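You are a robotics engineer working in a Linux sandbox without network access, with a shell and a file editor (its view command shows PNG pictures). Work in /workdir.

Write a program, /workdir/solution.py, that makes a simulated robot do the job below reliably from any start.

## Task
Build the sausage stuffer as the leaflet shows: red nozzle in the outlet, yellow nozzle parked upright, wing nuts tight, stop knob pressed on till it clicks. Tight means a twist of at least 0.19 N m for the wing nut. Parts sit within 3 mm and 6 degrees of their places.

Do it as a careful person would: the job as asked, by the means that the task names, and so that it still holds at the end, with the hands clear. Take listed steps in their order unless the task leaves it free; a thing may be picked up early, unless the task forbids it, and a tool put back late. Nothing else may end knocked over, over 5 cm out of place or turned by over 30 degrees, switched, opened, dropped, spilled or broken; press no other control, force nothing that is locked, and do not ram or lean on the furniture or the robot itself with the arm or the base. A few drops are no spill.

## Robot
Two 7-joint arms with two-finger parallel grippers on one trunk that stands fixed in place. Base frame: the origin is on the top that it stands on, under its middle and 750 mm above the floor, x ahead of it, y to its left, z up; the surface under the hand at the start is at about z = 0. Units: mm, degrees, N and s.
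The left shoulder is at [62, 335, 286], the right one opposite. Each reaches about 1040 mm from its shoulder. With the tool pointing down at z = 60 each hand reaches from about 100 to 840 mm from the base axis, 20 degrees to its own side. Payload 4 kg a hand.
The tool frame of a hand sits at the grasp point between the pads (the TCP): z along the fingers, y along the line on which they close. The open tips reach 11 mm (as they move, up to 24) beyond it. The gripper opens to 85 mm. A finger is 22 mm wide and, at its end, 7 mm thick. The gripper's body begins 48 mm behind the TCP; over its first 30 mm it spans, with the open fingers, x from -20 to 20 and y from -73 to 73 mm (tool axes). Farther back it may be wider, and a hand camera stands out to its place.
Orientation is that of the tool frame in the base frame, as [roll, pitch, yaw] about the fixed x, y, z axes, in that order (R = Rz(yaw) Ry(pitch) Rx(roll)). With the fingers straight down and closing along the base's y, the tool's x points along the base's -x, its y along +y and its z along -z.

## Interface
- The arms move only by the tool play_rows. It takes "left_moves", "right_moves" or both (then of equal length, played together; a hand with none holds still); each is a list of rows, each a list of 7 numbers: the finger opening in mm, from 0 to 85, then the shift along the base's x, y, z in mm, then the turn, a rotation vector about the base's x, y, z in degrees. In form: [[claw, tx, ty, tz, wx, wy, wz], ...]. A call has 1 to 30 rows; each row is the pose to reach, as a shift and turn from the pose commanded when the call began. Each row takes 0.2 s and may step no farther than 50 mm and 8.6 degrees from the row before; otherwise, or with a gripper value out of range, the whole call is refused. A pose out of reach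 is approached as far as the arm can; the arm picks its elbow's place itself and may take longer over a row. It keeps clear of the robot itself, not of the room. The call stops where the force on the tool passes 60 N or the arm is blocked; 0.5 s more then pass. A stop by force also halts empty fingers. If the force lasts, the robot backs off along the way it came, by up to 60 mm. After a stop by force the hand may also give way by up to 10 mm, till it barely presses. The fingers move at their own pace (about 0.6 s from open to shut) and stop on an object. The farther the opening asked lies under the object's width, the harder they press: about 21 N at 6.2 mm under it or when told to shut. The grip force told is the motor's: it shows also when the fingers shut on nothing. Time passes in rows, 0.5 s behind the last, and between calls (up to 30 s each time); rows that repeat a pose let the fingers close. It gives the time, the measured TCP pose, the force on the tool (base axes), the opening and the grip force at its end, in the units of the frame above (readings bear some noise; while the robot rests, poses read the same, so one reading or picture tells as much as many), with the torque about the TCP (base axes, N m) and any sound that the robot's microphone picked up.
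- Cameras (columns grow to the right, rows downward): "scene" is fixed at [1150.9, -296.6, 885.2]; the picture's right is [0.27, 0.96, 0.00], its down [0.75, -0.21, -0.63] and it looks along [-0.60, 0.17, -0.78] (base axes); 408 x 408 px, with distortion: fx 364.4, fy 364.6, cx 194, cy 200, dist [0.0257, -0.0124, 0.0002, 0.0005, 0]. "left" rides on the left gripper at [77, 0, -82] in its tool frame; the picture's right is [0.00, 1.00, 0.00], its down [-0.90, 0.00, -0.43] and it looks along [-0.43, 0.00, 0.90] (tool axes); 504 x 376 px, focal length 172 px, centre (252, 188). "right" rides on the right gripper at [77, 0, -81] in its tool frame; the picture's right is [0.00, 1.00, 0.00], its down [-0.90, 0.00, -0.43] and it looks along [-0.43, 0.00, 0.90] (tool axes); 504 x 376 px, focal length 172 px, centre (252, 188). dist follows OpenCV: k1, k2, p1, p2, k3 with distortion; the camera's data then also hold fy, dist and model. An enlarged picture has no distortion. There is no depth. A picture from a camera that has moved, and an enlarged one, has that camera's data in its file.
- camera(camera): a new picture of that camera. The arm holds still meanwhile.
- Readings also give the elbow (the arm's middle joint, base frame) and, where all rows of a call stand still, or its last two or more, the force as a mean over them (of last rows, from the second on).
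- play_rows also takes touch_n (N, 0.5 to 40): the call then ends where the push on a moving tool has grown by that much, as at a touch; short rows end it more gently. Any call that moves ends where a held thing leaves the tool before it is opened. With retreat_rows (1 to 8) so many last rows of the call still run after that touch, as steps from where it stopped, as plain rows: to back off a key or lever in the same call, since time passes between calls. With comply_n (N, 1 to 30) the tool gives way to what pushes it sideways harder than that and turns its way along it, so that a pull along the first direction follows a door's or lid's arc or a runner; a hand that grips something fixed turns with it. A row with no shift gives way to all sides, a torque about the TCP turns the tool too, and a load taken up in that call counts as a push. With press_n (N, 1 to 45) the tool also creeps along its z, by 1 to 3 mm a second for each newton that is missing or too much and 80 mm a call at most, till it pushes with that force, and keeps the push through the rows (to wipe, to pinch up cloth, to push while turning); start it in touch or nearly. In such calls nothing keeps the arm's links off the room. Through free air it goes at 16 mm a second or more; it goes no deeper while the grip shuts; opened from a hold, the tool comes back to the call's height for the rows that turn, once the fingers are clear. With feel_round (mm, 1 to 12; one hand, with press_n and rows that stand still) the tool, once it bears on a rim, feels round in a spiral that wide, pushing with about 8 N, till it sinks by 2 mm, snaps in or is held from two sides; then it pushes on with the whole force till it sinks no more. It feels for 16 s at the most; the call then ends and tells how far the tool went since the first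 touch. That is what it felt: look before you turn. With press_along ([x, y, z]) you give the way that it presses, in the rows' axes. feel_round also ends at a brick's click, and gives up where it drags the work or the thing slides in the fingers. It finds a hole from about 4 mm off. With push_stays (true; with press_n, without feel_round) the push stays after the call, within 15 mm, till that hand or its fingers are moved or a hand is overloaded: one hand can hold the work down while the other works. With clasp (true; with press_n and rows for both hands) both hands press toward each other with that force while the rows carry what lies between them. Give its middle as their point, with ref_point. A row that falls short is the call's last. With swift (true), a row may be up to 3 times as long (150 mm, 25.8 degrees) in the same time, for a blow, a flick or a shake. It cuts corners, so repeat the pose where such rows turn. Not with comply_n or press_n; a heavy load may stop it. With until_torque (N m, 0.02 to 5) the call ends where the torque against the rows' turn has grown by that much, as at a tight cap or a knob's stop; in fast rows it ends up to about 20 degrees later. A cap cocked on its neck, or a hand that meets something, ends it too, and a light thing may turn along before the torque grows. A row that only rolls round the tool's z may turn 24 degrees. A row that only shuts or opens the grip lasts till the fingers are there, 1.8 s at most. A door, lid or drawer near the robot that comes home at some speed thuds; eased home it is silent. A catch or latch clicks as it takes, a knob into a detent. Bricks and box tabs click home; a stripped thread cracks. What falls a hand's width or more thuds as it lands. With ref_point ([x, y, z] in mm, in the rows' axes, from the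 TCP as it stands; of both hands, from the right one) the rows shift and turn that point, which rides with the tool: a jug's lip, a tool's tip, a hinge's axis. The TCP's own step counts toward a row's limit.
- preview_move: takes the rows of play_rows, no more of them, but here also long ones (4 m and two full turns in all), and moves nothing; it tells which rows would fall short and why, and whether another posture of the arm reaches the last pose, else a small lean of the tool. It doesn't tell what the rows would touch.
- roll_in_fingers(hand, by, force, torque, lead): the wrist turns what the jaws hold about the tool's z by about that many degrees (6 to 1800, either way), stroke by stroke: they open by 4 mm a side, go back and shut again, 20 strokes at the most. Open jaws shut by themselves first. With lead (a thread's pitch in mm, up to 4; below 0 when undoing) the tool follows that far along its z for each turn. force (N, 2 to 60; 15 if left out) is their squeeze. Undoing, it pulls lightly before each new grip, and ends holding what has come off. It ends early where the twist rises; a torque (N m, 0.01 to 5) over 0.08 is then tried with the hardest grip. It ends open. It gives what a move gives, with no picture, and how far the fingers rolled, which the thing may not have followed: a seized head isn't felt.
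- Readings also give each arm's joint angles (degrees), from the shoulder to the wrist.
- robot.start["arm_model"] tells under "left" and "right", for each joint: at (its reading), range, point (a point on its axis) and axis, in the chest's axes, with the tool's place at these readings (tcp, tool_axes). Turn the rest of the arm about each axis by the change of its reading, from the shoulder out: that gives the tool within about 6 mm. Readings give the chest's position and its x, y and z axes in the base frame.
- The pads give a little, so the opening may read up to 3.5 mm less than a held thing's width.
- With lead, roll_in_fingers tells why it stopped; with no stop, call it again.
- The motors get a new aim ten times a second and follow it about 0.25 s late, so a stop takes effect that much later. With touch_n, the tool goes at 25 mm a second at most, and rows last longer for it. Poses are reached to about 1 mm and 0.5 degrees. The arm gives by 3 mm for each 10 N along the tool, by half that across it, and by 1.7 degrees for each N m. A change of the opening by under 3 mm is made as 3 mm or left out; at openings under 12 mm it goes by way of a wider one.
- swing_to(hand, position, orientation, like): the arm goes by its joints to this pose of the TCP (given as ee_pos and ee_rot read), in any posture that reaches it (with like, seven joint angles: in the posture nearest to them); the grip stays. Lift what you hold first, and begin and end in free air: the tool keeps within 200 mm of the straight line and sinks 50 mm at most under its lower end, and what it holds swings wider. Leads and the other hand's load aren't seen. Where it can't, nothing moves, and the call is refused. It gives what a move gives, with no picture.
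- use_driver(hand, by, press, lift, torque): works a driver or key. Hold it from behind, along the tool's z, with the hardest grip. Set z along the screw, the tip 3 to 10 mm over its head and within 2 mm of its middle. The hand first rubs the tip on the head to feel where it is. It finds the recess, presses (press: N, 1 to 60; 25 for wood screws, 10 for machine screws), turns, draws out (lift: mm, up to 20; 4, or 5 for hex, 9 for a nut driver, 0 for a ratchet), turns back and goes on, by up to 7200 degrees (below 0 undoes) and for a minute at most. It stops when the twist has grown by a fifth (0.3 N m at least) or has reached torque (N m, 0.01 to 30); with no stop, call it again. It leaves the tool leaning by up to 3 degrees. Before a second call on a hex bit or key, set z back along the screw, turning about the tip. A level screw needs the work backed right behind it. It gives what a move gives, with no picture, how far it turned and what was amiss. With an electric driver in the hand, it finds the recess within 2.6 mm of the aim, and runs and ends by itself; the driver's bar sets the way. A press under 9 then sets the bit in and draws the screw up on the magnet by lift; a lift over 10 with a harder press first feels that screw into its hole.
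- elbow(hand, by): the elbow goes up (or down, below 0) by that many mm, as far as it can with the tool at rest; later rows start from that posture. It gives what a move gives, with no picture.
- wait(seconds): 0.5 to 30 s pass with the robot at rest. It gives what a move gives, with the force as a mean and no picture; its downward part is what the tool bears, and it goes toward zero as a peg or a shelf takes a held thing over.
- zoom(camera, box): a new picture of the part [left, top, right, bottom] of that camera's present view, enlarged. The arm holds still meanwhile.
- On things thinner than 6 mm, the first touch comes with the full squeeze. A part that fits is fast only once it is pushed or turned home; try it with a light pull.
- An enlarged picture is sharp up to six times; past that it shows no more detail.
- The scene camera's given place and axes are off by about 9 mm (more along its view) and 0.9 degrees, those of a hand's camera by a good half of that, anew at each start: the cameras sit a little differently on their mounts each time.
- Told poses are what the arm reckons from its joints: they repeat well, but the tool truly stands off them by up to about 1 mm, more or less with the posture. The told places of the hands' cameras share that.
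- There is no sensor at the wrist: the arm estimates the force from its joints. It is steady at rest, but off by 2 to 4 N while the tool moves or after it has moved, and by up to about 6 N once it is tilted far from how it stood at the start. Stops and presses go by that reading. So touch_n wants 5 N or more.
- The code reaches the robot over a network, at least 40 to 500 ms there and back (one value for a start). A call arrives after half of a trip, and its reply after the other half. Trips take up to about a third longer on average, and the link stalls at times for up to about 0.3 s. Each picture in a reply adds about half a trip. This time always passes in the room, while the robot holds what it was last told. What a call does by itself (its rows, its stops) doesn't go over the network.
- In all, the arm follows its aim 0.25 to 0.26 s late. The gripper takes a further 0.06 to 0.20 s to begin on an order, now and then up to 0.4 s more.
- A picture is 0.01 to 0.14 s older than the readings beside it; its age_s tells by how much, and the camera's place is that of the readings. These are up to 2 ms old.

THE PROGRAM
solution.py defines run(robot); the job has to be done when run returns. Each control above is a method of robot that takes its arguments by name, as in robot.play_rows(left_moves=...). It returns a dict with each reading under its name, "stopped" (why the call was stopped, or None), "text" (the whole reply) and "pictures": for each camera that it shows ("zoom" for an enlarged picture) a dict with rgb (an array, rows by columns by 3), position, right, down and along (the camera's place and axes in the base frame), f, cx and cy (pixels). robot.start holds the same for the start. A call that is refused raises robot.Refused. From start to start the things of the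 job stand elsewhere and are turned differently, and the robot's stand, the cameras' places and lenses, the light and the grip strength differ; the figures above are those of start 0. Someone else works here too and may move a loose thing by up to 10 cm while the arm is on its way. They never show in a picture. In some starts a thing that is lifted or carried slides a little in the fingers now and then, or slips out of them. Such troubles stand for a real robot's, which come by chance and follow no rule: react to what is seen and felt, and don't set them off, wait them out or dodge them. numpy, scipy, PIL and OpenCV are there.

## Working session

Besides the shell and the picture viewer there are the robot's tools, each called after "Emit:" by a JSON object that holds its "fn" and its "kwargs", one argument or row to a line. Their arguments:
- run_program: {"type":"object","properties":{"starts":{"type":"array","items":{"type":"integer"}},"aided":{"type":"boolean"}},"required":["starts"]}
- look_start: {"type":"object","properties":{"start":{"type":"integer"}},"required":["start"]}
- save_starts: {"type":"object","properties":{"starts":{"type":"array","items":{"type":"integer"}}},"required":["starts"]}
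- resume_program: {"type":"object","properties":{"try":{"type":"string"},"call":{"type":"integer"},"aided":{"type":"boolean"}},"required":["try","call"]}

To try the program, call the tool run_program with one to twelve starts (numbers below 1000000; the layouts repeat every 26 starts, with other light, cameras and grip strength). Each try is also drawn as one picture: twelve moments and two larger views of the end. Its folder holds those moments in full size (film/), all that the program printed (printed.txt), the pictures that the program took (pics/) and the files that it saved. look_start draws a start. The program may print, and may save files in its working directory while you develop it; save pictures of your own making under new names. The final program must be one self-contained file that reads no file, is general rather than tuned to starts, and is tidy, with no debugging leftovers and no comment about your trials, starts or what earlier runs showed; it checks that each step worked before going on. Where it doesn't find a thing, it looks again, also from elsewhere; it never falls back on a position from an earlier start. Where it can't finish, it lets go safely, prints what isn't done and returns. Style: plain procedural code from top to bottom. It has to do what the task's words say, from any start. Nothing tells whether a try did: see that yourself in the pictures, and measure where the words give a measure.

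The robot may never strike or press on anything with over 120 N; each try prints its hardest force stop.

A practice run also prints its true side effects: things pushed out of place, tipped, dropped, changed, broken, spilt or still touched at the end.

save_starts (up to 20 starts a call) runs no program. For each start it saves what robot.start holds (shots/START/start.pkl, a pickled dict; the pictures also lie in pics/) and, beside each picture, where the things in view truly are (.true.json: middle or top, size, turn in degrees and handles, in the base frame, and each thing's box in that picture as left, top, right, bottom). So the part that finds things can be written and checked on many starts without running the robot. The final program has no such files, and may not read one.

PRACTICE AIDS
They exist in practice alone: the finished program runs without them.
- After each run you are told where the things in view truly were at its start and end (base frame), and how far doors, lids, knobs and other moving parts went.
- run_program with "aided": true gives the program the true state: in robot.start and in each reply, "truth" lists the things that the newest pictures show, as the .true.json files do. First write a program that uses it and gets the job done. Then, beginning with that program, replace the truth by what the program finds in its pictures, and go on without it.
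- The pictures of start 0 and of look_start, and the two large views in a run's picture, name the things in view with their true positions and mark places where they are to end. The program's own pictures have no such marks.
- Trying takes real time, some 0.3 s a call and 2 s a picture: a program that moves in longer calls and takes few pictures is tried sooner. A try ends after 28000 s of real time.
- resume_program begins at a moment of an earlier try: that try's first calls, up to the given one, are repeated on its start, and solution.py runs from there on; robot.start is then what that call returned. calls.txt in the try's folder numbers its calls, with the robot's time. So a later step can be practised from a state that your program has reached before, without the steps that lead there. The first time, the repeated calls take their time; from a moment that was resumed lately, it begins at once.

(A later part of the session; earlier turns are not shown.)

```bash
cd /workdir; cat solution.py | sed -n 1,700p
```

```text
"""Builds the sausage stuffer in the order of its leaflet.

The program keeps a model, WORLD, with the shape and pose of each thing. The hand cameras find the things and correct
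their poses by fitting the edges of the shapes to the pictures; grips and paths are chosen against this model. Each part
is taken, lined up with its seat by sight, slid home by feel and then looked at again. After a mishap the program takes
stock and goes on from how things then stand.

Units are mm, degrees and newtons. Poses are 4 x 4 matrices, in the base frame unless said otherwise.
"""
from functools import lru_cache
from itertools import product

import cv2
import numpy as np
from scipy.spatial.transform import Rotation

X, Y, Z = np.eye(3)


# ---------------------------------------------------------------- poses

def shift(x=0.0, y=0.0, z=0.0):
    T = np.eye(4)
    T[:3, 3] = x, y, z
    return T


def turn(x=0.0, y=0.0, z=0.0):
    """The pose that turns by a rotation vector."""
    T = np.eye(4)
    T[:3, :3] = cv2.Rodrigues(np.radians(np.array([x, y, z], float)))[0]
    return T


def inv(T):
    return np.linalg.inv(T)


def apply(T, points):
    return np.asarray(points, float) @ T[:3, :3].T + T[:3, 3]


def rotvec(T):
    return Rotation.from_matrix(T[:3, :3]).as_rotvec(degrees=True)


def norm(v):
    return np.linalg.norm(v, axis=-1)


def unit(v):
    return v / np.maximum(norm(v), 1e-9)[..., None]


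def heading(v):
    """The direction of a vector as seen from above, as an angle from x."""
    return np.degrees(np.arctan2(v[1], v[0]))


def wrap(angle):
    return (angle + 180) % 360 - 180


def angle_between(a, b):
    return np.degrees(np.arccos(np.clip(unit(a) @ unit(b), -1, 1)))


def tip_onto(a, b):
    """The smallest turn that takes the direction a to b."""
    return turn(*unit(np.cross(a, b) + 1e-9 * np.cross(a, [0.6, 0.8, 0])) * angle_between(a, b))


def about(point, T):
    """The turn T, made about a point."""
    return shift(*point) @ T @ shift(*-np.asarray(point))


# ---------------------------------------------------------------- shapes

def solid(kind, outline, place, depth=0.0, colour=None):
    """A body: an outline of (r, z) turned round z, or an outline of (x, y) drawn out along z."""
    outline = np.array(outline, float)
    x, y = outline.T
    if x @ np.roll(y, -1) < y @ np.roll(x, -1):
        outline = outline[::-1]
    if kind == "lathe":
        bounds = [(-x.max(), -x.max(), y.min()), (x.max(), x.max(), y.max())]
    else:
        bounds = [(x.min(), y.min(), -depth / 2), (x.max(), y.max(), depth / 2)]
    corners = apply(place, list(product(*np.transpose(bounds))))
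    return dict(kind=kind, outline=outline, place=place, back=inv(place), depth=depth, colour=colour,
                bounds=np.array(bounds), corners=corners)


def lathe(outline, place=np.eye(4), colour=None):
    return solid("lathe", outline, place, colour=colour)


def tube(inner, outer, low, high, place=np.eye(4), colour=None):
    return lathe([(inner, low), (outer, low), (outer, high), (inner, high)], place, colour)


def prism(outline, depth, place=np.eye(4), colour=None):
    return solid("prism", outline, place, depth, colour)


def box(x0, x1, y0, y1, z0, z1, colour=None):
    return prism([(x0, y0), (x1, y0), (x1, y1), (x0, y1)], abs(z1 - z0), shift(z=(z0 + z1) / 2), colour)


def outline_distance(body, q):
    """Signed distance of plane points from a body's outline, read from a table that is made at first use."""
    if "table" not in body:
        outline = body["outline"].copy()
        if body["kind"] == "lathe":
            outline[outline[:, 0] == 0, 0] = -9
        low = outline.min(0) - 8
        cell = max(0.1, np.ptp(outline, axis=0).max() / 1200)
        mask = np.zeros(((outline.max(0) + 8 - low) / cell).astype(int)[::-1] + 1, np.uint8)
        cv2.fillPoly(mask, [np.round((outline - low) / cell * 16).astype(np.int32)], 1, shift=4)
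        table = cv2.distanceTransform(1 - mask, cv2.DIST_L2, 5) - cv2.distanceTransform(mask, cv2.DIST_L2, 5)
        body["table"] = (table + mask) * cell, low, cell
    table, low, cell = body["table"]
    col, row = (q[0] - low[0]) / cell, (q[1] - low[1]) / cell
    c, r = np.clip(col, 0, table.shape[1] - 1), np.clip(row, 0, table.shape[0] - 1)
    near = table[(r + 0.5).astype(int), (c + 0.5).astype(int)]
    far = np.hypot(col - c, row - r) * cell
    return np.where(far > 0, np.maximum(far + 8, np.hypot(far, near)), near)


def body_distance(body, local):
    """Signed distance of points, given in a body's own frame, from that body."""
    x, y, z = np.moveaxis(local, -1, 0)
    if body["kind"] == "lathe":
        return outline_distance(body, (np.hypot(x, y), z))
    a, b = outline_distance(body, (x, y)), np.abs(z) - body["depth"] / 2
    return np.where((a > 0) & (b > 0), np.hypot(a, b), np.maximum(a, b))


def distance(shape, points):
    """Signed distance of points (in the shape's frame) from a list of bodies."""
    return np.min([body_distance(body, apply(body["back"], points)) for body in shape], axis=0)


def corners(shape, T):
    """The corners of the boxes round a shape's bodies, with the shape at the pose T."""
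    return apply(T, np.concatenate([body["corners"] for body in shape]))


def hull_points(body):
    """Points, in the shape's frame, that span a body's convex hull."""
    if "hull" not in body:
        if body["kind"] == "lathe":
            local = [(r * np.cos(t), r * np.sin(t), z) for r, z in body["outline"] for t in np.arange(24) * np.pi / 12]
        else:
            local = [(x, y, z * body["depth"]) for x, y in body["outline"] for z in (-0.5, 0.5)]
        body["hull"] = apply(body["place"], local)
    return body["hull"]


def body_edges(body, eye, round_count, line_count):
    """Points along the creases and the contour of a body: place, direction, length, and whether they can show."""
    e = apply(body["back"], eye)
    a = body["outline"]
    b = np.roll(a, -1, 0)
    normal = unit(b - a)[:, ::-1] * [1, -1]
    before = np.roll(normal, 1, 0)
    sharp = (normal * before).sum(1) < 0.87
    share = (np.arange(line_count) + 0.5) / line_count
    out = []

    def line(p, q, shows):
        out.append((p + share[:, None] * (q - p), np.tile(unit(q - p), (line_count, 1)),
                    np.full(line_count, norm(q - p) / line_count), np.full(line_count, shows)))

    if body["kind"] == "lathe":
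        angles = np.arange(round_count) * 2 * np.pi / round_count
        radial = np.column_stack([np.cos(angles), np.sin(angles), 0 * angles])
        along = np.cross(Z, radial)
        for i, (r, z) in enumerate(a):
            if r > 0:
                sight = np.column_stack([radial @ e - r, np.full(round_count, e[2] - z)])
                one, two = sight @ normal[i] > 0, sight @ before[i] > 0
                out.append((r * radial + z * Z, along, np.full(round_count, 2 * np.pi * r / round_count),
                            (one | two) if sharp[i] else (one != two)))
            if normal[i, 0] > 0.3:
                cos = (r - (e[2] - z) * normal[i, 1] / normal[i, 0]) / max(np.hypot(e[0], e[1]), 1e-6)
                for side in (-1, 1):
                    t = np.arctan2(e[1], e[0]) + side * np.arccos(np.clip(cos, -1, 1))
                    way = np.array([np.cos(t), np.sin(t), 0])
                    line(r * way + z * Z, b[i, 0] * way + b[i, 1] * Z, abs(cos) < 1)
    else:
        half = body["depth"] / 2
        for i in range(len(a)):
            one, two = (e[:2] - a[i]) @ normal[i] > 0, (e[:2] - a[i]) @ before[i] > 0
            line(np.r_[a[i], -half], np.r_[a[i], half], (one or two) if sharp[i] else (one != two))
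            for z in (-half, half):
                line(np.r_[a[i], z], np.r_[b[i], z], one or (e[2] - z) * z > 0)
    points, ways, lengths, shows = (np.concatenate(column) for column in zip(*out))
    return apply(body["place"], points), ways @ body["place"][:3, :3].T, lengths, shows


def shape_edges(shape, eye, round_count=48, line_count=10):
    edges = [body_edges(body, eye, round_count, line_count) for body in shape]
    return [np.concatenate(column) for column in zip(*edges)]


def hidden(points, eye, screens):
    """Which points are hidden from the eye by screens, a list of (shape, pose)."""
    covered = np.zeros(len(points), bool)
    way, length = unit(eye - points), norm(eye - points)
    for shape, T in screens:
        back = inv(T)
        for body in shape:
            B = body["back"] @ back
            start, along = apply(B, points), way @ B[:3, :3].T + 1e-9
            one, two = (body["bounds"][0] - start) / along, (body["bounds"][1] - start) / along
            near = np.maximum(np.minimum(one, two).max(1), 0.6)
            far = np.minimum(np.maximum(one, two).min(1), length - 30)
            i = np.flatnonzero((far > near + 0.3) & ~covered)
            if len(i):
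                count = int(np.clip((far - near)[i].max() / 1.5, 6, 60))
                steps = near[i, None] + (far - near)[i, None] * (np.arange(count) + 0.5) / count
                covered[i] = (body_distance(body, start[i, None] + steps[..., None] * along[i, None]) < -0.25).any(1)
    return covered


# ---------------------------------------------------------------- pictures

def project(pic, points):
    """Pixel places of base points, and their depths."""
    local = apply(inv(pic["pose"]), points)
    depth = np.maximum(local[..., 2], 1.0)
    return local[..., :2] / depth[..., None] * pic["f"] + pic["centre"], depth


def sample(image, pixels):
    """The values of an image at an array of pixel places."""
    flat = np.asarray(pixels, np.float32).reshape(-1, 2)
    padded = np.zeros((-(-len(flat) // 1024) * 1024 + 1024, 2), np.float32)
    padded[:len(flat)] = flat
    values = cv2.remap(image, padded.reshape(-1, 1024, 2), None, cv2.INTER_LINEAR, borderMode=cv2.BORDER_REPLICATE)
    return values.reshape(len(padded), -1)[:len(flat)].reshape(pixels.shape[:-1] + image.shape[2:])


def inside(pic, pixels, rim=2):
    height, width = pic["rgb"].shape[:2]
    return ((pixels >= rim) & (pixels <= [width - 1 - rim, height - 1 - rim])).all(-1)


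def edge_profile(pic, pixels, normals, reach):
    """Strength of the edges met along each normal, with the offsets in pixels at which it is read."""
    pitch = max(0.5, reach / 16)
    offsets = np.arange(-np.ceil(reach / pitch) - 3, np.ceil(reach / pitch) + 4) * pitch
    blur = max(0.7, round(pitch * 0.8))
    if blur not in pic["blurred"]:
        pic["blurred"][blur] = cv2.GaussianBlur(np.log(pic["rgb"].astype(np.float32) + 14), (0, 0), blur)
    across = pixels[:, None] + offsets[:, None] * normals[:, None]
    along = (normals[:, ::-1] * [1, -1])[:, None] * max(1.5, blur)
    values = sum(sample(pic["blurred"][blur], across + k * along) for k in (-2, -1, 0, 1, 2)) / 5
    slope = (values[:, 2:] - values[:, :-2]) / (2 * pitch) * (blur + 0.6)
    grey = slope.mean(-1)
    return np.sqrt(grey ** 2 + 3 * ((slope - grey[..., None]) ** 2).mean(-1)), offsets[1:-1]


def match_edges(pic, pixels, normals, spread):
    """For each model point the offset of the likely picture edge along its normal, and how sure that is."""
    strength, offsets = edge_profile(pic, pixels, normals, 2.5 * spread + 1)
    left, mid, right = strength[:, :-2], strength[:, 1:-1], strength[:, 2:]
    peak = (mid > left) & (mid >= right)
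    summit = (offsets[1] - offsets[0]) * (left - right) / np.minimum(2 * (left - 2 * mid + right), -1e-9)
    place = offsets[1:-1] + summit * peak
    clearness = peak * mid ** 3 / (mid ** 3 + 0.03 ** 3) * (0.5 + np.minimum(mid, 0.25) * 2)
    weight = clearness * np.exp(-0.5 * (place / spread) ** 2)
    total = (weight ** 2).sum(1) + 1e-9
    return (weight ** 2 * place).sum(1) / total, weight.max(1)


# ---------------------------------------------------------------- the parts, each in its own frame

ALONG_X = turn(y=90)
UPRIGHT_PLATE = turn(z=90) @ turn(x=90)
ROD_Y, ROD_TOP, BOARD_THICK, PLATE_THICK = 66.0, 200.6, 12.0, 11.0
OUTLET_X, OUTLET_Z = 85.1, 35.0


def mirrored(half):
    return half + [(-x, y) for x, y in half[::-1]]


def nozzle(outer, inner, colour):
    return [lathe([(8.7, 0), (10.3, 0), (11.9, 1.5), (11.9, 25.2), (16.9, 25.2), (16.9, 29.4), (11.8, 29.4), (11.8, 38),
                   (outer, 60), (outer, 115), (inner, 115), (inner, 60), (8.7, 38)], colour=colour)]


def both_sides(make):
    return [body for side in (-1, 1) for body in make(side)]


# The bed's frame lies under the barrel's axis, with x toward the outlet; the board and its holders share it.
PLATE = box(-59.6, 101.4, -84.6, 84.6, 0, PLATE_THICK, "green")
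SHAPES = {
    "bed": [PLATE, tube(0, 46, 11, 49, colour="green"),
            lathe([(0, 49), (36.35, 49), (36.35, 58.6), (34.3, 62.2), (0, 62.2)]), tube(0, 11.9, 62.15, 62.25),
            lathe([(11.9, 44.5), (20.1, 44.5), (20.1, OUTLET_X), (13.8, OUTLET_X), (11.9, OUTLET_X - 2)],
                  shift(z=OUTLET_Z) @ ALONG_X, "green"),
            tube(12.6, 16.7, 11, 27, shift(72.5, -60.2), "green")]
    + both_sides(lambda s: [tube(0, 7.8, 11, 17, shift(y=s * ROD_Y), "green"),
                            box(78.6, 99.7, s * 25.1, s * 29.8, 11, 49.1, "green"),
                            box(95.7, 99.7, s * 18.7, s * 25.1, 11, 49.1, "green"),
                            lathe([(0, 17), (3.9, 17), (3.9, ROD_TOP - 1.2), (3.1, ROD_TOP), (0, ROD_TOP)],
                                  shift(y=s * ROD_Y))]),
    "board": [box(-430, 450, -215, 125, -BOARD_THICK, 0)],
    "holders": [box(-392, -385, -95, 12, 0, 8), box(-356, -349, -95, 12, 0, 8), tube(13, 19, 0, 14, shift(184, -161)),
                box(100, 106, -198, -142, 0, 16), box(111, 117, -198, -142, 0, 16),
                box(278, 286, -173, -138, 0, 14), box(365, 373, -173, -138, 0, 14),
                tube(0, 6, 0, 8, shift(-125, -170)), tube(0, 3.3, 8, 17, shift(-125, -170)),
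                tube(0, 6, 0, 8, shift(-70, -170)), tube(0, 3.3, 8, 17, shift(-70, -170))],
    "leaflet": [prism([(-96.5, 0), (96.5, 0), (54, 265)], 420, UPRIGHT_PLATE, "grey")],
    "gasket": [tube(37, 43, 0, 6, colour="red")],
    "barrel": [tube(37.75, 40.1, 0, 120.2, colour="steel")],
    "piston": [lathe([(0, 0), (35, 0), (36.3, 2.5), (36.2, 14.9), (0, 14.9)], colour="white"),
               lathe([(0, 14.9), (5.85, 14.9), (5.85, 181), (4.4, 184.1), (0, 184.1)])],
    "head": [tube(6.5, 36, 0, 6), tube(6.5, 46, 6, 16, colour="green"),
             lathe([(6.5, 16), (21, 16), (21, 49), (19, 52), (6.5, 52)], colour="green"),
             lathe([(0, 15), (14, 15), (14, 30), (9.2, 34), (9.2, 54), (0, 54)], shift(z=34) @ turn(y=-90), "green"),
             lathe([(0, 54), (5.9, 54), (5.9, 84.4), (5, 85.6), (0, 85.6)], shift(z=34) @ turn(y=-90))]
    + both_sides(lambda s: [tube(4.45, 13, 6, 16, shift(y=s * ROD_Y), "green"),
                            box(-11, 11, s * 43, s * 60, 6, 16, "green")]),
    "washer": [tube(4.5, 11.5, 0, 4, colour="black")],
    "nut": [tube(4.3, 9, 0, 12, colour="brass")]
    + both_sides(lambda s: [prism([(s * 8, 2.6), (s * 16, 7), (s * 19, 17), (s * 16, 21), (s * 11, 20), (s * 7, 12)],
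< truncated lines 333-384 >
... 90])])
    return both_sides(lambda s: [prism(outline, 1.6, shift(y=s * (width / 2 + 0.8)) @ turn(x=90)),
                                 prism(outline, 5.0, shift(y=s * (width / 2 + 4.1)) @ turn(x=90))])


@lru_cache(maxsize=8)
def link_shape(width):
    """What lies behind the pads: finger bones, links and palm."""
    h, tip = width / 2, tip_reach(width)
    outer = max(h + 32, 66)
    palm = prism(mirrored([(22, -48), (40, -76), (40, -92)]), 36, UPRIGHT_PLATE)
    return both_sides(lambda s: [
        box(-8, 8, s * (h + 6.6), s * (h + 13), tip - 42, tip - 7),
        prism([(s * (h + 1), tip - 37), (s * (h + 13), tip - 38), (s * (h + 14), tip - 47), (s * 22, -85), (s * 5, -85),
               (s * (h - 1), tip - 46)], 39, UPRIGHT_PLATE),
        prism([(s * (h + 10), tip - 41), (s * (h + 32), tip - 45), (s * outer, -72), (s * (outer - 8), -92),
               (s * 25, -92)], 22, UPRIGHT_PLATE)]) + [palm]


WRIST_SHAPE = [lathe([(0, -78), (30, -78), (42, -100), (46, -142), (46, -340), (0, -340)]),
               box(25, 75, -9, 9, -135, -90), box(58, 104, -17, 17, -116, -70), box(25, 84, -47, 47, -182, -146),
               box(-56, -30, -16, 16, -135, -98)]


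@lru_cache(maxsize=128)
def hand_points(width):
    """Points on the hand's skin, each with the room in mm that it should keep round it."""
    skins = [(pad_shape(width), 4.5, 0.2), (link_shape(width), 7, 2.0), (WRIST_SHAPE, 14, 7.0)]
    return np.concatenate([np.insert(surface(shape, spacing)[0], 3, room, axis=1) for shape, spacing, room in skins])


@lru_cache(maxsize=None)
def skin(kind, spacing):
    return surface(SHAPES[kind], spacing)


# ---------------------------------------------------------------- fitting shapes to pictures

HANDS = ("left", "right")
WORLD = {}  # the things whose place is known, by name
CAMERAS = {}  # for each hand, the pose by which its camera stands off its told place


def new_thing(kind, pose, hand=None, shape=None):
    """A thing. Its pose is in the base frame, or in the tool frame of the hand that holds it.

    Later it may get a "seat" (its pose in the bed's frame, once it is on the stuffer) and be marked as "done" (seen in
    its place) or as "doubtful" (to be looked at from near by)."""
    return dict(kind=kind, shape=SHAPES[kind] if shape is None else shape, pose=pose, hand=hand)


def placed(thing, tools):
    """A thing's pose in the base frame, given the poses of both tools."""
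    return tools[thing["hand"]] @ thing["pose"] if thing["hand"] else thing["pose"]


def bounds(thing):
    ends = corners(thing["shape"], np.eye(4))
    return ends.min(0), ends.max(0)


def size(thing):
    """The radius of a ball round a thing."""
    return norm(np.ptp(bounds(thing), axis=0)) / 2


def aim(pic):
    """Brings the pose of a picture's camera up to date. Gives the place of the eye."""
    pic["pose"] = pic["told"] @ CAMERAS[pic["camera"]]["pose"]
    return pic["pose"][:3, 3]


def screens_in(pic, but=()):
    """All that may hide something in a picture."""
    screens = [(thing["shape"], placed(thing, pic["tools"])) for thing in WORLD.values()
               if not any(thing is other for other in but)]
    for hand, width in pic["widths"].items():
        screens.append((pad_shape(round(width, 1)) + link_shape(round(width)), pic["tools"][hand]))
        if hand != pic["camera"]:
            screens.append((WRIST_SHAPE, pic["tools"][hand]))
    return screens


def visible_edges(pic, shape, T, screens, fine=True):
    """The edge points of a shape that a picture shows: base points, pixels, normals there, and lengths in pixels."""
    eye = pic["pose"][:3, 3]
    points, ways, lengths, shows = shape_edges(shape, apply(inv(T), eye), *((48, 10) if fine else (24, 5)))
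    points, ways, lengths = points[shows], ways[shows] @ T[:3, :3].T, lengths[shows]
    world = apply(T, points)
    pixels, depth = project(pic, world)
    keep = inside(pic, pixels, 4) & (depth > 30) & (distance(shape, points) > -0.35)
    keep[keep] = ~hidden(world[keep], eye, [(shape, T)] + screens)
    along = (project(pic, world[keep] + 0.1 * ways[keep])[0] - pixels[keep]) * 10
    return world[keep], pixels[keep], unit(along)[:, ::-1] * [1, -1], norm(along) * lengths[keep]


def nudged(T, step, centre):
    return shift(*step[:3]) @ about(centre, turn(*step[3:])) @ T


def fit(groups, pics, spreads):
    """Moves groups of things, or cameras, till the things' edges lie on those of the pictures.

    A group is (things, sigma): they move as one, by about sigma (three shifts and three turns) at most.
    The spreads, in mm, say how far from the model an edge is looked for in each round."""
    prior = 1 / np.concatenate([sigma for _, sigma in groups]).astype(float) ** 2
    moved = np.zeros(len(prior))
    for spread in spreads:
        blocks = []
        for pic in pics:
            aim(pic)
            for k, (things, _) in enumerate(groups):
                for thing in things:
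                    if thing["shape"]:
                        blocks.append(fit_block(pic, thing, k, groups, spread))
        blocks = [block for block in blocks if block]
        step = np.zeros(len(prior))
        for _ in range(3):
            H, g = np.diag(prior), -prior * (moved + step)
            for pic, pixels, normals, J, weight, reach in blocks:
                offset, sure = match_edges(pic, pixels + normals * (J @ step)[:, None], normals, reach)
                w = weight * sure
                H, g = H + (J.T * w) @ J, g + (J.T * w) @ offset
            step += np.linalg.solve(H, g)
        moved += step
        for (things, _), part in zip(groups, step.reshape(-1, 6)):
            centre = things[0]["pose"][:3, 3].copy()
            for thing in things:
                thing["pose"] = nudged(thing["pose"], part, centre)
    for pic in pics:
        aim(pic)


def fit_block(pic, thing, k, groups, spread):
    """The edge points of one thing in one picture, and how they move across their edges with each unknown."""
    if thing["kind"] == "pads" and thing["hand"] != pic["camera"]:
        return None
    screens = [] if thing["kind"] == "pads" else screens_in(pic, [thing])
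    world, pixels, normals, lengths = visible_edges(pic, thing["shape"], placed(thing, pic["tools"]), screens)
    if len(world) < 5:
        return None
    local = apply(inv(pic["pose"]), world)
    pull = np.column_stack([normals, -(normals * local[:, :2]).sum(1) / local[:, 2]]) * pic["f"] / local[:, 2:]
    pull = pull @ pic["pose"][:3, :3].T
    J = np.zeros((len(world), 6 * len(groups)))
    for i, (things, _) in enumerate(groups):
        if i == k:
            frame, sign = pic["tools"][thing["hand"]] if thing["hand"] else np.eye(4), 1
        elif things[0] is CAMERAS[pic["camera"]]:
            frame, sign = pic["told"], -1
        else:
            continue
        way = sign * pull @ frame[:3, :3]
        arm = apply(inv(frame), world) - things[0]["pose"][:3, 3]
        J[:, 6 * i:6 * i + 6] = np.column_stack([way, np.radians(np.cross(arm, way))])
    scale = pic["f"] / np.median(local[:, 2])
    weight = np.minimum(lengths / 6, 2)
    weight *= min(1, 1.2 * size(thing) / weight.sum()) / max(max(spread, 0.2) * scale, 1.2) ** 2
    return pic, pixels, normals, J, weight, max(spread * scale, 0.9)


def edge_maps(pic, blur):
    """Direction of the picture's edges as a doubled angle, weak edges counting less, smeared over blur pixels."""
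    blur = max(round(2 * np.log2(max(blur, 0.7))), -1)
    if blur not in pic["edges"]:
        smear = 2 ** (blur / 2)
        sigma = max(0.8, smear / 2)
        smooth = cv2.GaussianBlur(np.log(pic["rgb"].astype(np.float32) + 14), (0, 0), sigma)
        grey = smooth.mean(-1, keepdims=True)
        layers = np.concatenate([grey, smooth - grey], -1)
        gx, gy = (cv2.Sobel(layers, cv2.CV_32F, *order) / 8 * (sigma + 0.6) for order in ((1, 0), (0, 1)))
        xx, yy, xy = (gx * gx).sum(-1), (gy * gy).sum(-1), (gx * gy).sum(-1)
        field = np.dstack([xx - yy, 2 * xy]) / (xx + yy + 0.04 ** 2)[..., None]
        pic["edges"][blur] = cv2.GaussianBlur(field, (0, 0), smear * 0.7)
    return pic["edges"][blur]


def edge_scores(pic, world, normals, lengths, shifts, blur):
    """For each shift of the edge points, the length of edge (in pixels) that the picture bears out."""
    field = sample(edge_maps(pic, blur), project(pic, world + shifts[:, None])[0])
    doubled = np.column_stack([normals[:, 0] ** 2 - normals[:, 1] ** 2, 2 * normals[:, 0] * normals[:, 1]])
    return (field * doubled).sum(-1) @ lengths


def grid(reach, step, axes=(X, Y)):
    """Shifts along some axes, a step apart, that fill a ball."""
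    line = np.arange(-np.ceil(reach / step), np.ceil(reach / step) + 1) * step
    steps = np.array(list(product(line, repeat=len(axes))))
    return steps[norm(steps) <= reach + step / 2] @ np.array(axes)


def scan(thing, pics, poses, shifts, step):
    """The best of some poses, each tried with all the shifts, by the edges that the pictures bear out."""
    best = (-np.inf, thing["pose"])
    screens = [screens_in(pic, [thing]) for pic in pics]
    for T in poses:
        scores = np.zeros(len(shifts))
        for pic, in_front in zip(pics, screens):
            aim(pic)
            frame = pic["tools"][thing["hand"]] if thing["hand"] else np.eye(4)
            world, _, normals, lengths = visible_edges(pic, thing["shape"], frame @ T, in_front, False)
            if len(world):
                scale = pic["f"] / np.median(project(pic, world)[1])
                scores += edge_scores(pic, world, normals, lengths, shifts @ frame[:3, :3].T, 0.6 * step * scale)
                scores -= 0.1 * lengths.sum()
        if scores.max() > best[0]:
            best = scores.max(), shift(*shifts[np.argmax(scores)]) @ T
    return best


def narrow_down(thing, pics, reach, axes, pivot=None, axis=Z, swing=0):
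    """Scans ever more finely for a thing, up to reach mm along the axes and swing degrees about an axis."""
    radius = size(thing) * 2 / 3
    pivot = apply(inv(thing["pose"]), thing["pose"][:3, 3] if pivot is None else pivot)
    while True:
        step = max(reach / (6 if len(axes) < 3 else 4), 0.35)
        count = int(min(np.ceil(swing / np.degrees(1.3 * step / radius)), 9))
        centre = apply(thing["pose"], pivot)
        angles = np.linspace(-swing, swing, 2 * count + 1)
        poses = [about(centre, turn(*axis * angle)) @ thing["pose"] for angle in angles]
        thing["pose"] = scan(thing, pics, poses, grid(reach, step, axes), step)[1]
        if step < 0.55:
            return
        reach, swing = 1.8 * step, 1.3 * swing / max(count, 1)


def agreement(thing, pics):
    """The share (0 to 1) of a thing's visible edges that the pictures bear out."""
    found = total = 0.0
    for pic in pics:
        aim(pic)
        screens = [] if thing["kind"] == "pads" else screens_in(pic, [thing])
        world, pixels, normals, lengths = visible_edges(pic, thing["shape"], placed(thing, pic["tools"]), screens)
        if len(world):
            scale = pic["f"] / np.median(project(pic, world)[1])
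            found += edge_scores(pic, world, normals, lengths, np.zeros((1, 3)), max(0.3 * scale, 0.7))[0]
            total += lengths.sum()
    return found / max(total, 40)


def in_view(thing, pic):
    """The length in mm of those edges of a thing that a picture should show."""
    aim(pic)
    T = placed(thing, pic["tools"])
    world, _, _, lengths = visible_edges(pic, thing["shape"], T, screens_in(pic, [thing]), False)
    return lengths @ project(pic, world)[1] / pic["f"]


def calibrate_on_pads(hand, pics):
    """A first correction of a hand camera's told place, from where it sees its own finger pads."""
    pads = new_thing("pads", np.eye(4), hand, pad_shape(round(pics[0]["widths"][hand], 1)))
    for reach, step in ((17, 1.2), (2.5, 0.5)):
        shifts = grid(reach, step, (X, Y, 1.5 * Z))
        scores = 0
        for pic in pics:
            aim(pic)
            world, _, normals, lengths = visible_edges(pic, pads["shape"], pic["tools"][hand], [], False)
            scores = scores + edge_scores(pic, world, normals, lengths, -shifts @ pic["told"][:3, :3].T, 5 * step)
        CAMERAS[hand]["pose"] = shift(*shifts[np.argmax(scores)]) @ CAMERAS[hand]["pose"]
    fit([([CAMERAS[hand]], [2, 2, 2, 0.5, 0.5, 0.5]), ([pads], [0.05] * 6)], pics, (0.6, 0.4, 0.25, 0.15))
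    return pads


# ---------------------------------------------------------------- finding things

LYING = turn(y=-90)
RESTS = {  # the ways in which a thing lies at rest, the usual one first
    "bed": [np.eye(4)],
    "leaflet": [np.eye(4)],
    "gasket": [np.eye(4)],
    "barrel": [np.eye(4), LYING],
    "piston": [np.eye(4), turn(y=-100.5)],
    "head": [np.eye(4), turn(x=150), turn(x=210), turn(y=-160), turn(y=145)],
    "washer": [np.eye(4)],
    "nut": [np.eye(4), turn(x=57), LYING @ turn(z=22), LYING @ turn(z=-22), turn(x=180)],
    "knob": [np.eye(4), LYING, turn(x=180)],
    "crank": [turn(x=90), turn(x=-90)],
    "red nozzle": [LYING, turn(y=-94), turn(y=-78), np.eye(4)],
    "fork": [np.eye(4), LYING],
    "yellow nozzle": [np.eye(4), turn(y=-97), turn(y=-78)],
}
HOLDER_PLACES = {"washer": [(-125, -170), (-70, -170)], "fork": [(108, -170)]}  # in the board's frame
HOLDER_HEIGHTS = {"gasket": 8.0, "washer": 8.0, "red nozzle": 5.0}
CLEAR_SHARE = {"head": 0.6, "fork": 0.6, "nut": 0.6, "bed": 0.7}  # of its edges, what a good picture shows; else 0.78
SURE, LIKELY = 0.88, 0.5  # degrees of likeness


def ramp(value, low, high):
    """0 at low, 1 at high, and level beyond both."""
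    return np.clip((value - low) / (high - low), 0, 1)


def lattice(low, high, step):
    """Points in rows and columns over a rectangle at z = 0."""
    x, y = np.meshgrid(np.arange(low[0], high[0], step), np.arange(low[1], high[1], step))
    return np.dstack([x, y, 0 * x])


def cover(pic, screens, margin):
    """A mask of the pixels that lie on some shapes or within a margin of them."""
    aim(pic)
    mask = np.zeros(pic["rgb"].shape[:2], np.uint8)
    for shape, T in screens:
        for body in shape:
            pixels, depth = project(pic, apply(T, hull_points(body)))
            if depth.min() > 1:
                cv2.fillConvexPoly(mask, cv2.convexHull(np.clip(pixels, -2e4, 2e4).round().astype(np.int32)), 1)
    return (cv2.distanceTransform(1 - mask, cv2.DIST_L2, 3) <= margin).astype(np.float32)


def unexplained(pic, thing):
    """A mask of the pixels where a thing may show: those that the hands and the other known things leave free."""
    beneath = [] if thing["kind"] == "leaflet" else [WORLD.get("board"), WORLD.get("holders")]
    screens = screens_in(pic, [thing] + beneath)
    if paint(thing["kind"])[0] != "green":
        screens = [([body for body in shape if body is not PLATE], T) for shape, T in screens]
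    return 1 - cover(pic, screens, 1.5)
```

```bash
cd /workdir; sed -n 330,388p solution.py; sed -n 700,1150p solution.py
```

```text
    "washer": [tube(4.5, 11.5, 0, 4, colour="black")],
    "nut": [tube(4.3, 9, 0, 12, colour="brass")]
    + both_sides(lambda s: [prism([(s * 8, 2.6), (s * 16, 7), (s * 19, 17), (s * 16, 21), (s * 11, 20), (s * 7, 12)],
                                  4, UPRIGHT_PLATE, "brass")]),
    "knob": [lathe([(6, 0), (13, 0), (13, 19.5), (10, 25), (5, 27.2), (0, 28), (0, 11.3), (6, 11.3)], colour="black")],
    "crank": [lathe([(6.4, 1.5), (7.5, 0), (13, 0), (13, 30.2), (6.4, 30.2)], colour="green"),
              box(9, 75.7, -7.7, 7.7, 23.4, 28.9, "green"),
              lathe([(0, 29), (7.8, 29), (12.5, 44), (12.5, 82), (8.6, 90), (0, 90)], shift(70))],
    "red nozzle": nozzle(10.25, 8.4, "red"),
    "yellow nozzle": nozzle(6.4, 4.5, "yellow"),
    "fork": [prism(mirrored([(13, 36), (13, 3), (15.5, 0), (21.5, 0), (24, 3), (24, 46), (13, 46), (13, 66), (10, 70)]),
                   4, UPRIGHT_PLATE, "brass")],
}
ROUND = ("gasket", "barrel", "piston", "washer", "knob", "red nozzle", "yellow nozzle")
ANY_SPIN = ROUND + ("nut",)  # these may sit in their places turned to any side
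SMALL = ("washer", "nut", "knob")


def surface(shape, spacing):
    """Points spread over a shape's skin, with the colour of each."""
    points, colours = [], []
    for body in shape:
        a = body["outline"]
        rim = np.concatenate([np.linspace(p, q, int(norm(q - p) / spacing) + 1, endpoint=False)
                              for p, q in zip(a, np.roll(a, -1, 0))])
        if body["kind"] == "lathe":
            local = [(r * np.cos(t), r * np.sin(t), z) for r, z in rim
                     for t in np.linspace(0, 2 * np.pi, 4 * int(np.pi / 2 * r / spacing + 1), endpoint=False)]
        else:
            half = body["depth"] / 2
            lines = [np.arange(low + spacing / 2, high, spacing) for low, high in zip(a.min(0), a.max(0))]
            mesh = np.stack(np.meshgrid(*lines))
            cap = mesh[:, outline_distance(body, mesh) < 0].T
            local = [(x, y, z) for z in np.linspace(-half, half, int(2 * half / spacing) + 2) for x, y in rim]
            local += [(x, y, z) for z in (-half, half) for x, y in cap]
        points.append(apply(body["place"], local))
        colours += [body["colour"] or ""] * len(local)
    points = np.concatenate(points)
    outside = distance(shape, points) > -0.6
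    return points[outside], np.array(colours)[outside]


# ---------------------------------------------------------------- the hand

def tip_reach(width):
    """How far the finger tips stand beyond the TCP; they swing on links."""
    return np.sqrt(57.15 ** 2 - (width / 2 - 5.7) ** 2) - 32.5


@lru_cache(maxsize=8)
def pad_shape(width):
    """The pads and finger tips, in the tool frame."""
    tip = tip_reach(width)
    outline = mirrored([(11, tip - 37.5)] + [(6.3 + 4.7 * np.cos(a), tip - 4.7 + 4.7 * np.sin(a))
                                            for a in np.radians([0, 22.5, 45, 67.5, 90])])
    return both_sides(lambda s: [prism(outline, 1.6, shift(y=s * (width / 2 + 0.8)) @ turn(x=90)),
                                 prism(outline, 5.0, shift(y=s * (width / 2 + 4.1)) @ turn(x=90))])


    return 1 - cover(pic, screens, 1.5)


def colour_map(pic, colour):
    """How much each pixel looks like a colour, with the board taken as grey."""
    if not pic["colours"]:
        logs = np.log(cv2.GaussianBlur(pic["rgb"].astype(np.float32), (0, 0), 0.9) + 5)
        grey = np.full(3, np.median(logs))
        if "board" in WORLD:
            board, taken = WORLD["board"], cover(pic, screens_in(pic, [WORLD["board"]]), 2)
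            pixels = project(pic, apply(board["pose"], lattice(*bounds(board), 7).reshape(-1, 3)))[0]
            pixels = pixels[inside(pic, pixels) & (sample(taken, pixels) < 0.5)]
            if len(pixels) > 12:
                grey = np.median(sample(logs, pixels), axis=0)
        red, green, blue = np.moveaxis(logs - grey.astype(np.float32), -1, 0)
        a, b, light = red - green, blue - green, (red + green + blue) / 3
        plain = ramp(np.hypot(a, b), 0.3, 0.15)
        pic["colours"] = dict(
            green=ramp(a, -0.06, -0.2) * ramp(b, 0.05, -0.1), red=ramp(a + 0.7 * b, 0.25, 0.45),
            yellow=ramp(b, -0.5, -0.7) * ramp(a, 0.55, 0.4) * ramp(light, -1.0, -0.7),
            brass=ramp(b, -0.33, -0.48) * ramp(a, 0.1, 0.2) * ramp(a, 0.6, 0.48) * ramp(light, -0.1, -0.4),
            black=plain * np.interp(light, [-1.3, -0.85, -0.5], [1, 0.6, 0]).astype(np.float32),
            steel=plain * ramp(light, -0.25, -0.55), white=plain * ramp(light, 0.1, 0.24),
            grey=plain * ramp(light, -0.9, -0.6))
    return pic["colours"][colour]


@lru_cache(maxsize=None)
def paint(kind):
    """The main colour of a thing, and points of its skin that have it."""
    points, colours = skin(kind, 12 if kind == "leaflet" else 3)
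    colour = colours[colours != ""][0]
    points = points[colours == colour]
    return colour, points[::len(points) // 200 + 1]


def colour_contrast(thing, pics):
    """By how much more a thing's painted skin shows its colour than the rim round it does."""
    colour, points = paint(thing["kind"])
    within, around = [], [0.0]
    for pic in pics:
        eye, T = aim(pic), placed(thing, pic["tools"])
        pixels, depth = project(pic, apply(T, points))
        seen = inside(pic, pixels)
        seen[seen] = ~hidden(apply(T, points[seen]), eye, screens_in(pic, [thing]))
        within += list(sample(colour_map(pic, colour), pixels[seen]))
        gap = max(1.5 * pic["f"] / depth.mean(), 2)
        rim = cover(pic, [(thing["shape"], T)], 5 * gap) - cover(pic, [(thing["shape"], T)], gap)
        around += list(colour_map(pic, colour)[rim * unexplained(pic, thing) > 0][::7])
    return np.sum(within) / max(len(within), 20) - np.mean(around)


def match(thing, pics):
    """How well the pictures' edges bear a thing's pose out; 1 is as well as can be expected."""
    return agreement(thing, pics) / CLEAR_SHARE.get(thing["kind"], 0.78)


def likeness(thing, pics):
    """How well the pictures' edges and colours together bear a thing's pose out."""
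    return match(thing, pics) * (0.3 + 0.7 * ramp(colour_contrast(thing, pics), 0, 0.35))


def showing(pics, point, rim=0):
    """The pictures that show a base point, the sharpest first."""
    for pic in pics:
        aim(pic)
    seen = [pic for pic in pics if inside(pic, project(pic, point)[0], rim)]
    return sorted(seen, key=lambda pic: project(pic, point)[1] / pic["f"])


def beside(name, points):
    """How far base points lie outside the outline of the board, or of the bed's plate; below 0 they are over it."""
    local = apply(inv(WORLD[name]["pose"]), points)
    return outline_distance(SHAPES[name][0], np.moveaxis(local, -1, 0)[:2])


def floor_under(point, overhang=0):
    """The height of the bed's plate, the board or the table at a point; a top counts up to overhang mm beside it."""
    if "board" not in WORLD:
        return BOARD_THICK
    steps = PLATE_THICK * (beside("bed", point) < overhang) - BOARD_THICK * (beside("board", point) > overhang)
    return WORLD["bed"]["pose"][2, 3] + steps


def floors_for(kind, point, on_holder=True):
    """The heights at which a thing near a point may lie: on one of the tops or on its holder."""
    floors = {floor_under(point, overhang) for overhang in (-12, 12)}
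    return floors | {max(floors) + HOLDER_HEIGHTS.get(kind, 0) * on_holder}


def lowest(kind, T):
    """The height of a thing's lowest point, with the thing at the pose T."""
    return min(apply(T, hull_points(body))[:, 2].min() for body in SHAPES[kind])


def resting(kind, R, point, floor):
    """The pose of a thing that lies on the floor, turned by R, with its painted middle over a point."""
    centre = apply(R, paint(kind)[1].mean(0))
    return shift(point[0] - centre[0], point[1] - centre[1], floor - lowest(kind, R)) @ R


def colour_spots(thing, pics, plane, count):
    """The places of a lattice where the pictures hold most of a thing's colour. Far off the board it counts less."""
    kind = thing["kind"]
    colour, points = paint(kind)
    step = norm(plane[0, 1] - plane[0, 0])
    spread = np.sqrt(np.sort(points.var(0))[1:].mean()) / step
    middles = [apply(resting(kind, R, (0, 0), 0), points.mean(0))[2] for R in RESTS[kind][:2]]
    masks, peaks = [unexplained(pic, thing) for pic in pics], 0
    for height in {round(z / 12) * 12 + lift for z in middles for lift in (-8, 4)}:
        total = weight = 0
        for pic, mask in zip(pics, masks):
            pixels = project(pic, plane + height * Z)[0]
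            free = sample(mask, pixels) * inside(pic, pixels)
            total, weight = total + free * sample(colour_map(pic, colour), pixels), weight + free
        share = total / (weight + 0.5)
        blobs = cv2.GaussianBlur(share, (0, 0), spread) - cv2.GaussianBlur(share, (0, 0), 2.2 * spread)
        peaks = np.maximum(peaks, blobs)
    if kind not in ("bed", "leaflet"):
        peaks = peaks * np.interp(beside("board", plane), [25, 50, 130], [1, 0.4, 0.15])
    spots = []
    while len(spots) < count and peaks.max() > 0.012:
        spots.append(plane[np.unravel_index(np.argmax(peaks), peaks.shape)])
        peaks[norm(plane - spots[-1]) < max(2 * spread * step, 16)] = 0
    return spots


def ways_to_lie(kind, oddness):
    """How a thing may be turned: as usual (oddness 0), in its other ways (1), or leaning on something anyhow (2)."""
    usual, *others = RESTS[kind]
    if oddness == 0:
        return [usual]
    if oddness == 1:
        return others + [turn(y=14) @ usual, turn(x=14) @ usual]
    return [turn(y=-tilt) @ turn(z=side) for tilt in range(10, 180, 20)
            for side in np.arange(0, 1 if kind in ROUND else 180, 22 / np.sin(np.radians(tilt)))]


def poses_at(kind, spot, oddness):
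    """Sets of poses in which a thing may lie at a spot; each set holds one way to lie, turned to all sides."""
    sets = []
    for R, height in product(ways_to_lie(kind, oddness), floors_for(kind, spot, not oddness)):
        upright = R[2, 2] ** 2 > 0.99
        whole = 1 if upright and kind in ROUND else 180 if upright and kind in ("nut", "fork") else 360
        yaws = range(0, whole, 20 if kind in SMALL else 12)
        sets.append([resting(kind, turn(z=yaw) @ R, spot, height) for yaw in yaws])
    return sets


def look_alikes(thing):
    """A thing's pose and, for the gear head, the half turn from it, which only the shaft tells apart."""
    return [thing["pose"]] + [thing["pose"] @ turn(z=180)] * (thing["kind"] == "head")


def try_spot(thing, pics, spot, oddness):
    """The likeness and the pose that a thing has at best near a spot."""
    reach = 6 + size(thing) / 4
    views = showing(pics, spot, -30)[:3]
    sigma = ([2, 2, 0.7, 1, 1, 4], [3, 3, 3, 5, 5, 5], [3, 3, 3, 12, 12, 12])[oddness]
    spreads = (2.2, 1.6) * (oddness == 2) + (1.2, 0.7, 0.5, 0.3)
    best = 0.0, thing["pose"]
    if not views:
        return best
    shifts = grid(reach, reach / 7)
    tries = [scan(thing, views, poses, shifts, reach / 7) for poses in poses_at(thing["kind"], spot, oddness)]
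    for _, thing["pose"] in sorted(tries, key=lambda found: -found[0])[:8 if oddness == 2 else 3]:
        narrow_down(thing, views, reach / 4, (X, Y), apply(thing["pose"], np.mean(bounds(thing), axis=0)), Z, 10)
        fit([([thing], sigma)], views, spreads)
        for thing["pose"] in look_alikes(thing):
            sure = likeness(thing, views) * (0.92 if oddness else 1)
            if sure > best[0]:
                best = sure, thing["pose"]
    return best


def find(kind, pics, plane, not_at=(), near=None):
    """Searches pictures for a thing that isn't among the known ones. Gives it with its likeness.

    Its holders are tried first. Pictures from near a given place are searched at few spots, for all ways to lie."""
    thing = new_thing(kind, np.eye(4))
    holders = [apply(WORLD["board"]["pose"], (*place, 0)) for place in HOLDER_PLACES.get(kind, [])]
    taken = [middle(other) for other in WORLD.values() if other["kind"] == kind] + list(not_at)

    def free(point):
        return all(norm((point - other)[:2]) > 20 for other in taken)

    spots = list(filter(free, holders + colour_spots(thing, pics, plane, 26 if kind in SMALL else 14)))
    counts = len(spots), 8 + len(holders)
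    if near is not None:
        spots = [spot for spot in spots if norm((spot - near)[:2]) < size(thing) + 35][:2]
        spots, counts = spots + [near * [1, 1, 0] + floor_under(near) * Z], (3, 3, int(kind in SMALL))
    best = 0.0, thing["pose"]
    for oddness, count in enumerate(counts):
        for spot in spots[:count]:
            if best[0] < (SURE if near is None else 1.05):
                sure, thing["pose"] = try_spot(thing, pics, spot, oddness)
                if sure > best[0] and free(middle(thing)):
                    best = sure, thing["pose"]
    thing["pose"] = best[1]
    return thing, best[0]


def board_plane(margin=130, step=3):
    """A lattice of base points over the board and a margin round it."""
    low, high = bounds(WORLD["board"])
    return apply(WORLD["board"]["pose"], lattice(low - margin, high + margin, step))


def find_board(pics):
    """The board that the bed stands on, and its match."""
    board = new_thing("board", WORLD["bed"]["pose"].copy())
    narrow_down(board, pics, 110, (X, Y), None, Z, 20)
    fit([([board], [5, 5, 0.1, 0.01, 0.01, 1])], pics, (3, 2, 1))
    return board, match(board, pics)


# ---------------------------------------------------------------- talking to the robot

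STATE = {
    "robot": None,
    "reading": None,  # the robot's last reply
    "heard": [],  # the sounds that it told of
    "mount": {},  # for each hand, its camera's place, focal length, centre and picture size
    "opening": {"left": 85.0, "right": 85.0},  # what the fingers were last told
    "aimed": {},  # the poses that the tools were last told
    "active": None,  # the hand that is not parked
    "last seen": {},  # the last places of parts that are lost
    "moves": 0,  # how often the present part has been dealt with
    "slack": 0.0,  # by how much a grip on the present part may cut into the room that the hand keeps
}
SHOULDERS = {"left": np.array([62.0, 332, 286]), "right": np.array([62.0, -332, 286])}
UPPER_ARM, FOREARM, HAND_LENGTH = 420.8, 314.3, 309.5
EMPTY = 1.0  # fingers that shut to less than this hold nothing
GRAZE = 0.8  # by so much the finger tips may bear on the board or the table
TRUNK = [tube(0, 50, 0, 30), tube(0, 22, 0, 900)] + [tube(0, 52, 0, 420, shift(*at[:2])) for at in SHOULDERS.values()]


class Trouble(Exception):
    """A step went wrong; the text says what was seen or felt."""


class Hopeless(Exception):
    """The job can't be finished."""


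def ask(name, **arguments):
    """Calls one of the robot's controls and keeps its readings."""
    try:
        reply = getattr(STATE["robot"], name)(**arguments)
    except STATE["robot"].Refused as refusal:
        raise Trouble(f"{name} was refused: {refusal}")
    if "left_ee_pos" in reply:
        STATE["reading"] = reply
    STATE["heard"] += [line for line in reply["text"].splitlines() if line.startswith("heard")]
    return reply


def tool(hand):
    T = shift(*STATE["reading"][hand + "_ee_pos"])
    T[:3, :3] = Rotation.from_euler("xyz", STATE["reading"][hand + "_ee_rot"], degrees=True).as_matrix()
    return T


def tools():
    return {hand: tool(hand) for hand in HANDS}


def width(hand):
    return STATE["reading"][hand + "_width"]


def load(hand):
    """The thing that a hand holds, if any."""
    return next((thing for thing in WORLD.values() if thing["hand"] == hand), None)


def as_picture(camera, shot):
    """A picture with its camera's data, how the hands stood, and room for the maps that are made from it."""
    told = shift(*shot["position"])
    u, _, v = np.linalg.svd(np.column_stack([shot["right"], shot["down"], shot["along"]]))
    told[:3, :3] = u @ v
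    return dict(camera=camera, rgb=np.asarray(shot["rgb"]), told=told, pose=told @ CAMERAS[camera]["pose"], f=shot["f"],
                centre=np.array([shot["cx"], shot["cy"]]) - 0.5, tools=tools(),
                widths={hand: width(hand) for hand in HANDS}, blurred={}, edges={}, colours={})


def look(hand, point, radius):
    """An enlarged picture, by a hand's camera, of what lies within radius of a base point."""
    mount, f, centre, whole = STATE["mount"][hand]
    local = apply(inv(tool(hand) @ mount @ CAMERAS[hand]["pose"]), point)
    depth = max(local[2], 30)
    wanted = radius * f / depth * np.hypot(1, norm(local[:2]) / depth)
    half = np.clip(wanted, whole[1] / 12, whole[1] / 2) * whole / whole[1]
    pixel = np.clip(local[:2] / depth * f + centre, half, whole - half)
    frame = [int(round(value)) for value in np.r_[pixel - half, pixel + half]]
    return as_picture(hand, ask("zoom", camera=hand, box=frame)["pictures"]["zoom"])


def aimed(hand):
    """The pose that the hand is told to hold, from which rows are counted."""
    return STATE["aimed"].setdefault(hand, tool(hand))


def play(hand, poses, opening=None, **options):
    """Plays tool poses as rows, with one finger opening or one for each. Tells whether all of them were played."""
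    openings = np.broadcast_to(STATE["opening"][hand] if opening is None else np.clip(opening, 0, 85), len(poses))
    for first in range(0, len(poses), 30):
        chunk, now = poses[first:first + 30], aimed(hand)
        rows = [[float(value) for value in (claw, *(T - now)[:3, 3], *rotvec(T @ inv(now)))]
                for claw, T in zip(openings[first:], chunk)]
        reply = ask("play_rows", **{hand + "_moves": rows}, **options)
        whole = not reply["stopped"] and "out of reach" not in reply["text"]
        STATE["opening"][hand] = rows[-1][0]
        STATE["aimed"][hand] = chunk[-1] if whole and "press_n" not in options else tool(hand)
        if load(hand) and (width(hand) < EMPTY or "left the" in (reply["stopped"] or "")):
            raise Trouble("it slipped out of the fingers")
        if not whole:
            return False
    return True


def trust_reading(hand):
    """In free air the hand is where it is told to be, but for a scatter that is averaged out."""
    far = norm((tool(hand) - aimed(hand))[:3, 3]) > 1.4
    STATE["aimed"][hand] = straight(aimed(hand), tool(hand))(0.8 if far else 0.3)


def set_fingers(hand, opening):
    play(hand, [aimed(hand)] * 2, opening)


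def rolled(T, angle, step=22):
    """Rows that turn a tool pose about its own z."""
    count = int(np.ceil(abs(angle) / step))
    return [T @ turn(z=angle * k / count) for k in range(1, count + 1)]


# ---------------------------------------------------------------- where an arm can go

def pointing_down(camera_side):
    """Tool axes with the fingers straight down and the camera toward the heading camera_side."""
    return turn(z=camera_side) @ turn(x=180)


def arm_joints(hand, T):
    """Elbow and wrist for a tool pose, with the elbow up, and the arm's stretch."""
    wrist = T[:3, 3] - HAND_LENGTH * T[:3, 2]
    way = wrist - SHOULDERS[hand]
    stretch = norm(way)
    along = np.clip((UPPER_ARM ** 2 + stretch ** 2 - FOREARM ** 2) / (2 * stretch), 0, UPPER_ARM)
    up = unit(Z - way * way[2] / stretch ** 2)
    return SHOULDERS[hand] + way / stretch * along + up * np.sqrt(UPPER_ARM ** 2 - along ** 2), wrist, stretch


def strains(hand, T):
    """How near a tool pose takes the arm to each of its limits: 0 is easy, over 1 is out of reach."""
    elbow, wrist, stretch = arm_joints(hand, T)
    bend = angle_between(wrist - elbow, T[:3, 2])
    hinge = np.cross(wrist - elbow, T[:3, 2])
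    roll = abs(heading([-T[:3, 1] @ hinge, T[:3, 0] @ hinge]))
    sideways = abs(heading(wrist - SHOULDERS[hand]))
    return np.maximum([(stretch - 660) / 66, (360 - stretch) / 90, (260 - norm((wrist - SHOULDERS[hand])[:2])) / 90,
                       (bend - 90) / 22, (30 - bend) / 20, max((roll - 110) / 50, roll / 400), (sideways - 90) / 25], 0)


def strain(hand, T):
    return strains(hand, T).max()


def clearances(hand, poses, opening, skip=(), carried=None):
    """How far the hand, its forearm and what it carries stay from each thing, at these tool poses."""
    points = hand_points(round(opening))
    if carried:
        points = np.vstack([points, np.insert(apply(carried["pose"], skin(carried["kind"], 6)[0]), 3, 0, axis=1)])
    cloud = [np.column_stack([apply(T, points[:, :3]), points[:, 3]]) for T in poses]
    cloud += [np.insert(np.linspace(*arm_joints(hand, T)[:2], 8), 3, 65, axis=1) for T in poses]
    cloud = np.concatenate(cloud)
    places, room = cloud[:, :3], cloud[:, 3]
    reach = room + 25
    found = [(places[:, 2] - room).min() + GRAZE, 25.0]
    low = places[:, 2] - reach < 280
    near = (norm(places[:, :2] - [40, 0]) < 450) & (places[:, 0] - reach < 115)
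    if near.any():
        found[1] = (distance(TRUNK, places[near]) - room[near]).min()
    places, room, reach = places[low], room[low], reach[low]
    for thing in WORLD.values():
        if not thing["hand"] and not any(thing is other for other in skip):
            ends = corners(thing["shape"], thing["pose"])
            near = places[:, 2] - reach < ends[:, 2].max()
            near[near] = (np.abs(places[near, :2] - (ends.max(0) + ends.min(0))[:2] / 2) - reach[near, None]
                          < np.ptp(ends, axis=0)[:2] / 2).all(1)
            if near.any():
                gaps = distance(thing["shape"], apply(inv(thing["pose"]), places[near])) - room[near]
                found.append(gaps.min() + GRAZE * (thing["kind"] == "board"))
    return np.minimum(found, 25)


# ---------------------------------------------------------------- paths

def straight(A, B):
    """The straight way from one pose to another, as a function of the share gone."""
    spin = rotvec(B @ inv(A))
    return lambda s: shift(*(B - A)[:3, 3] * s) @ about(A[:3, 3], turn(*spin * s)) @ A


def swung(hand, A, B):
    """A way from one pose to another that keeps off the shoulder and doesn't wind the wrist past its stop."""
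    def split(T):
        lean = tip_onto(-Z, T[:3, 2])
        side = heading(arm_joints(hand, T)[1] - SHOULDERS[hand])
        return np.r_[T[:3, 3], rotvec(lean), side + wrap(heading((inv(lean) @ T)[:3, 0]) - side)]

    def join(s):
        state = a + (b - a) * s
        outward = (state[:3] - SHOULDERS[hand]) * [1, 1, 0]
        place = state[:3] + unit(outward) * max(least - norm(outward), 0)
        return shift(*place) @ turn(*state[3:6]) @ pointing_down(state[6])

    a, b = split(A), split(B)
    least = min(300, *(norm((T[:3, 3] - SHOULDERS[hand])[:2]) for T in (A, B)))
    return join


def extent(way):
    """Length in mm and turn in degrees of a way."""
    poses = [way(s) for s in np.linspace(0, 1, 7)]
    steps = [(norm((B - A)[:3, 3]), norm(rotvec(B @ inv(A)))) for A, B in zip(poses, poses[1:])]
    return np.max(steps, axis=0) * 6


def spaced(way, step, spin=7.5):
    """Evenly spaced poses along a way, at most step mm and spin degrees apart."""
    count = max(1, int(np.ceil((extent(way) / [step, spin]).max())))
    return [way(k / count) for k in range(1, count + 1)]


def eased(way, step=44):
    """Rows along a way that start and end gently."""
    need = (extent(way) / [step, 7.4]).max()
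    if need < 0.005:
        return []
    for count in range(1, 200):
        speeds = np.minimum(np.minimum(np.arange(1, count + 1), np.arange(count, 0, -1)) / 3, 1)
        if speeds.sum() >= need:
            return [way(s) for s in np.cumsum(speeds) / speeds.sum()]


def raised(hand, T, height):
    """The pose over T at least at that height, moved toward or off the shoulder till the arm reaches it."""
    T = shift(z=max(height - T[2, 3], 0)) @ T
    inward = unit((SHOULDERS[hand] - arm_joints(hand, T)[1]) * [1, 1, 0])
```

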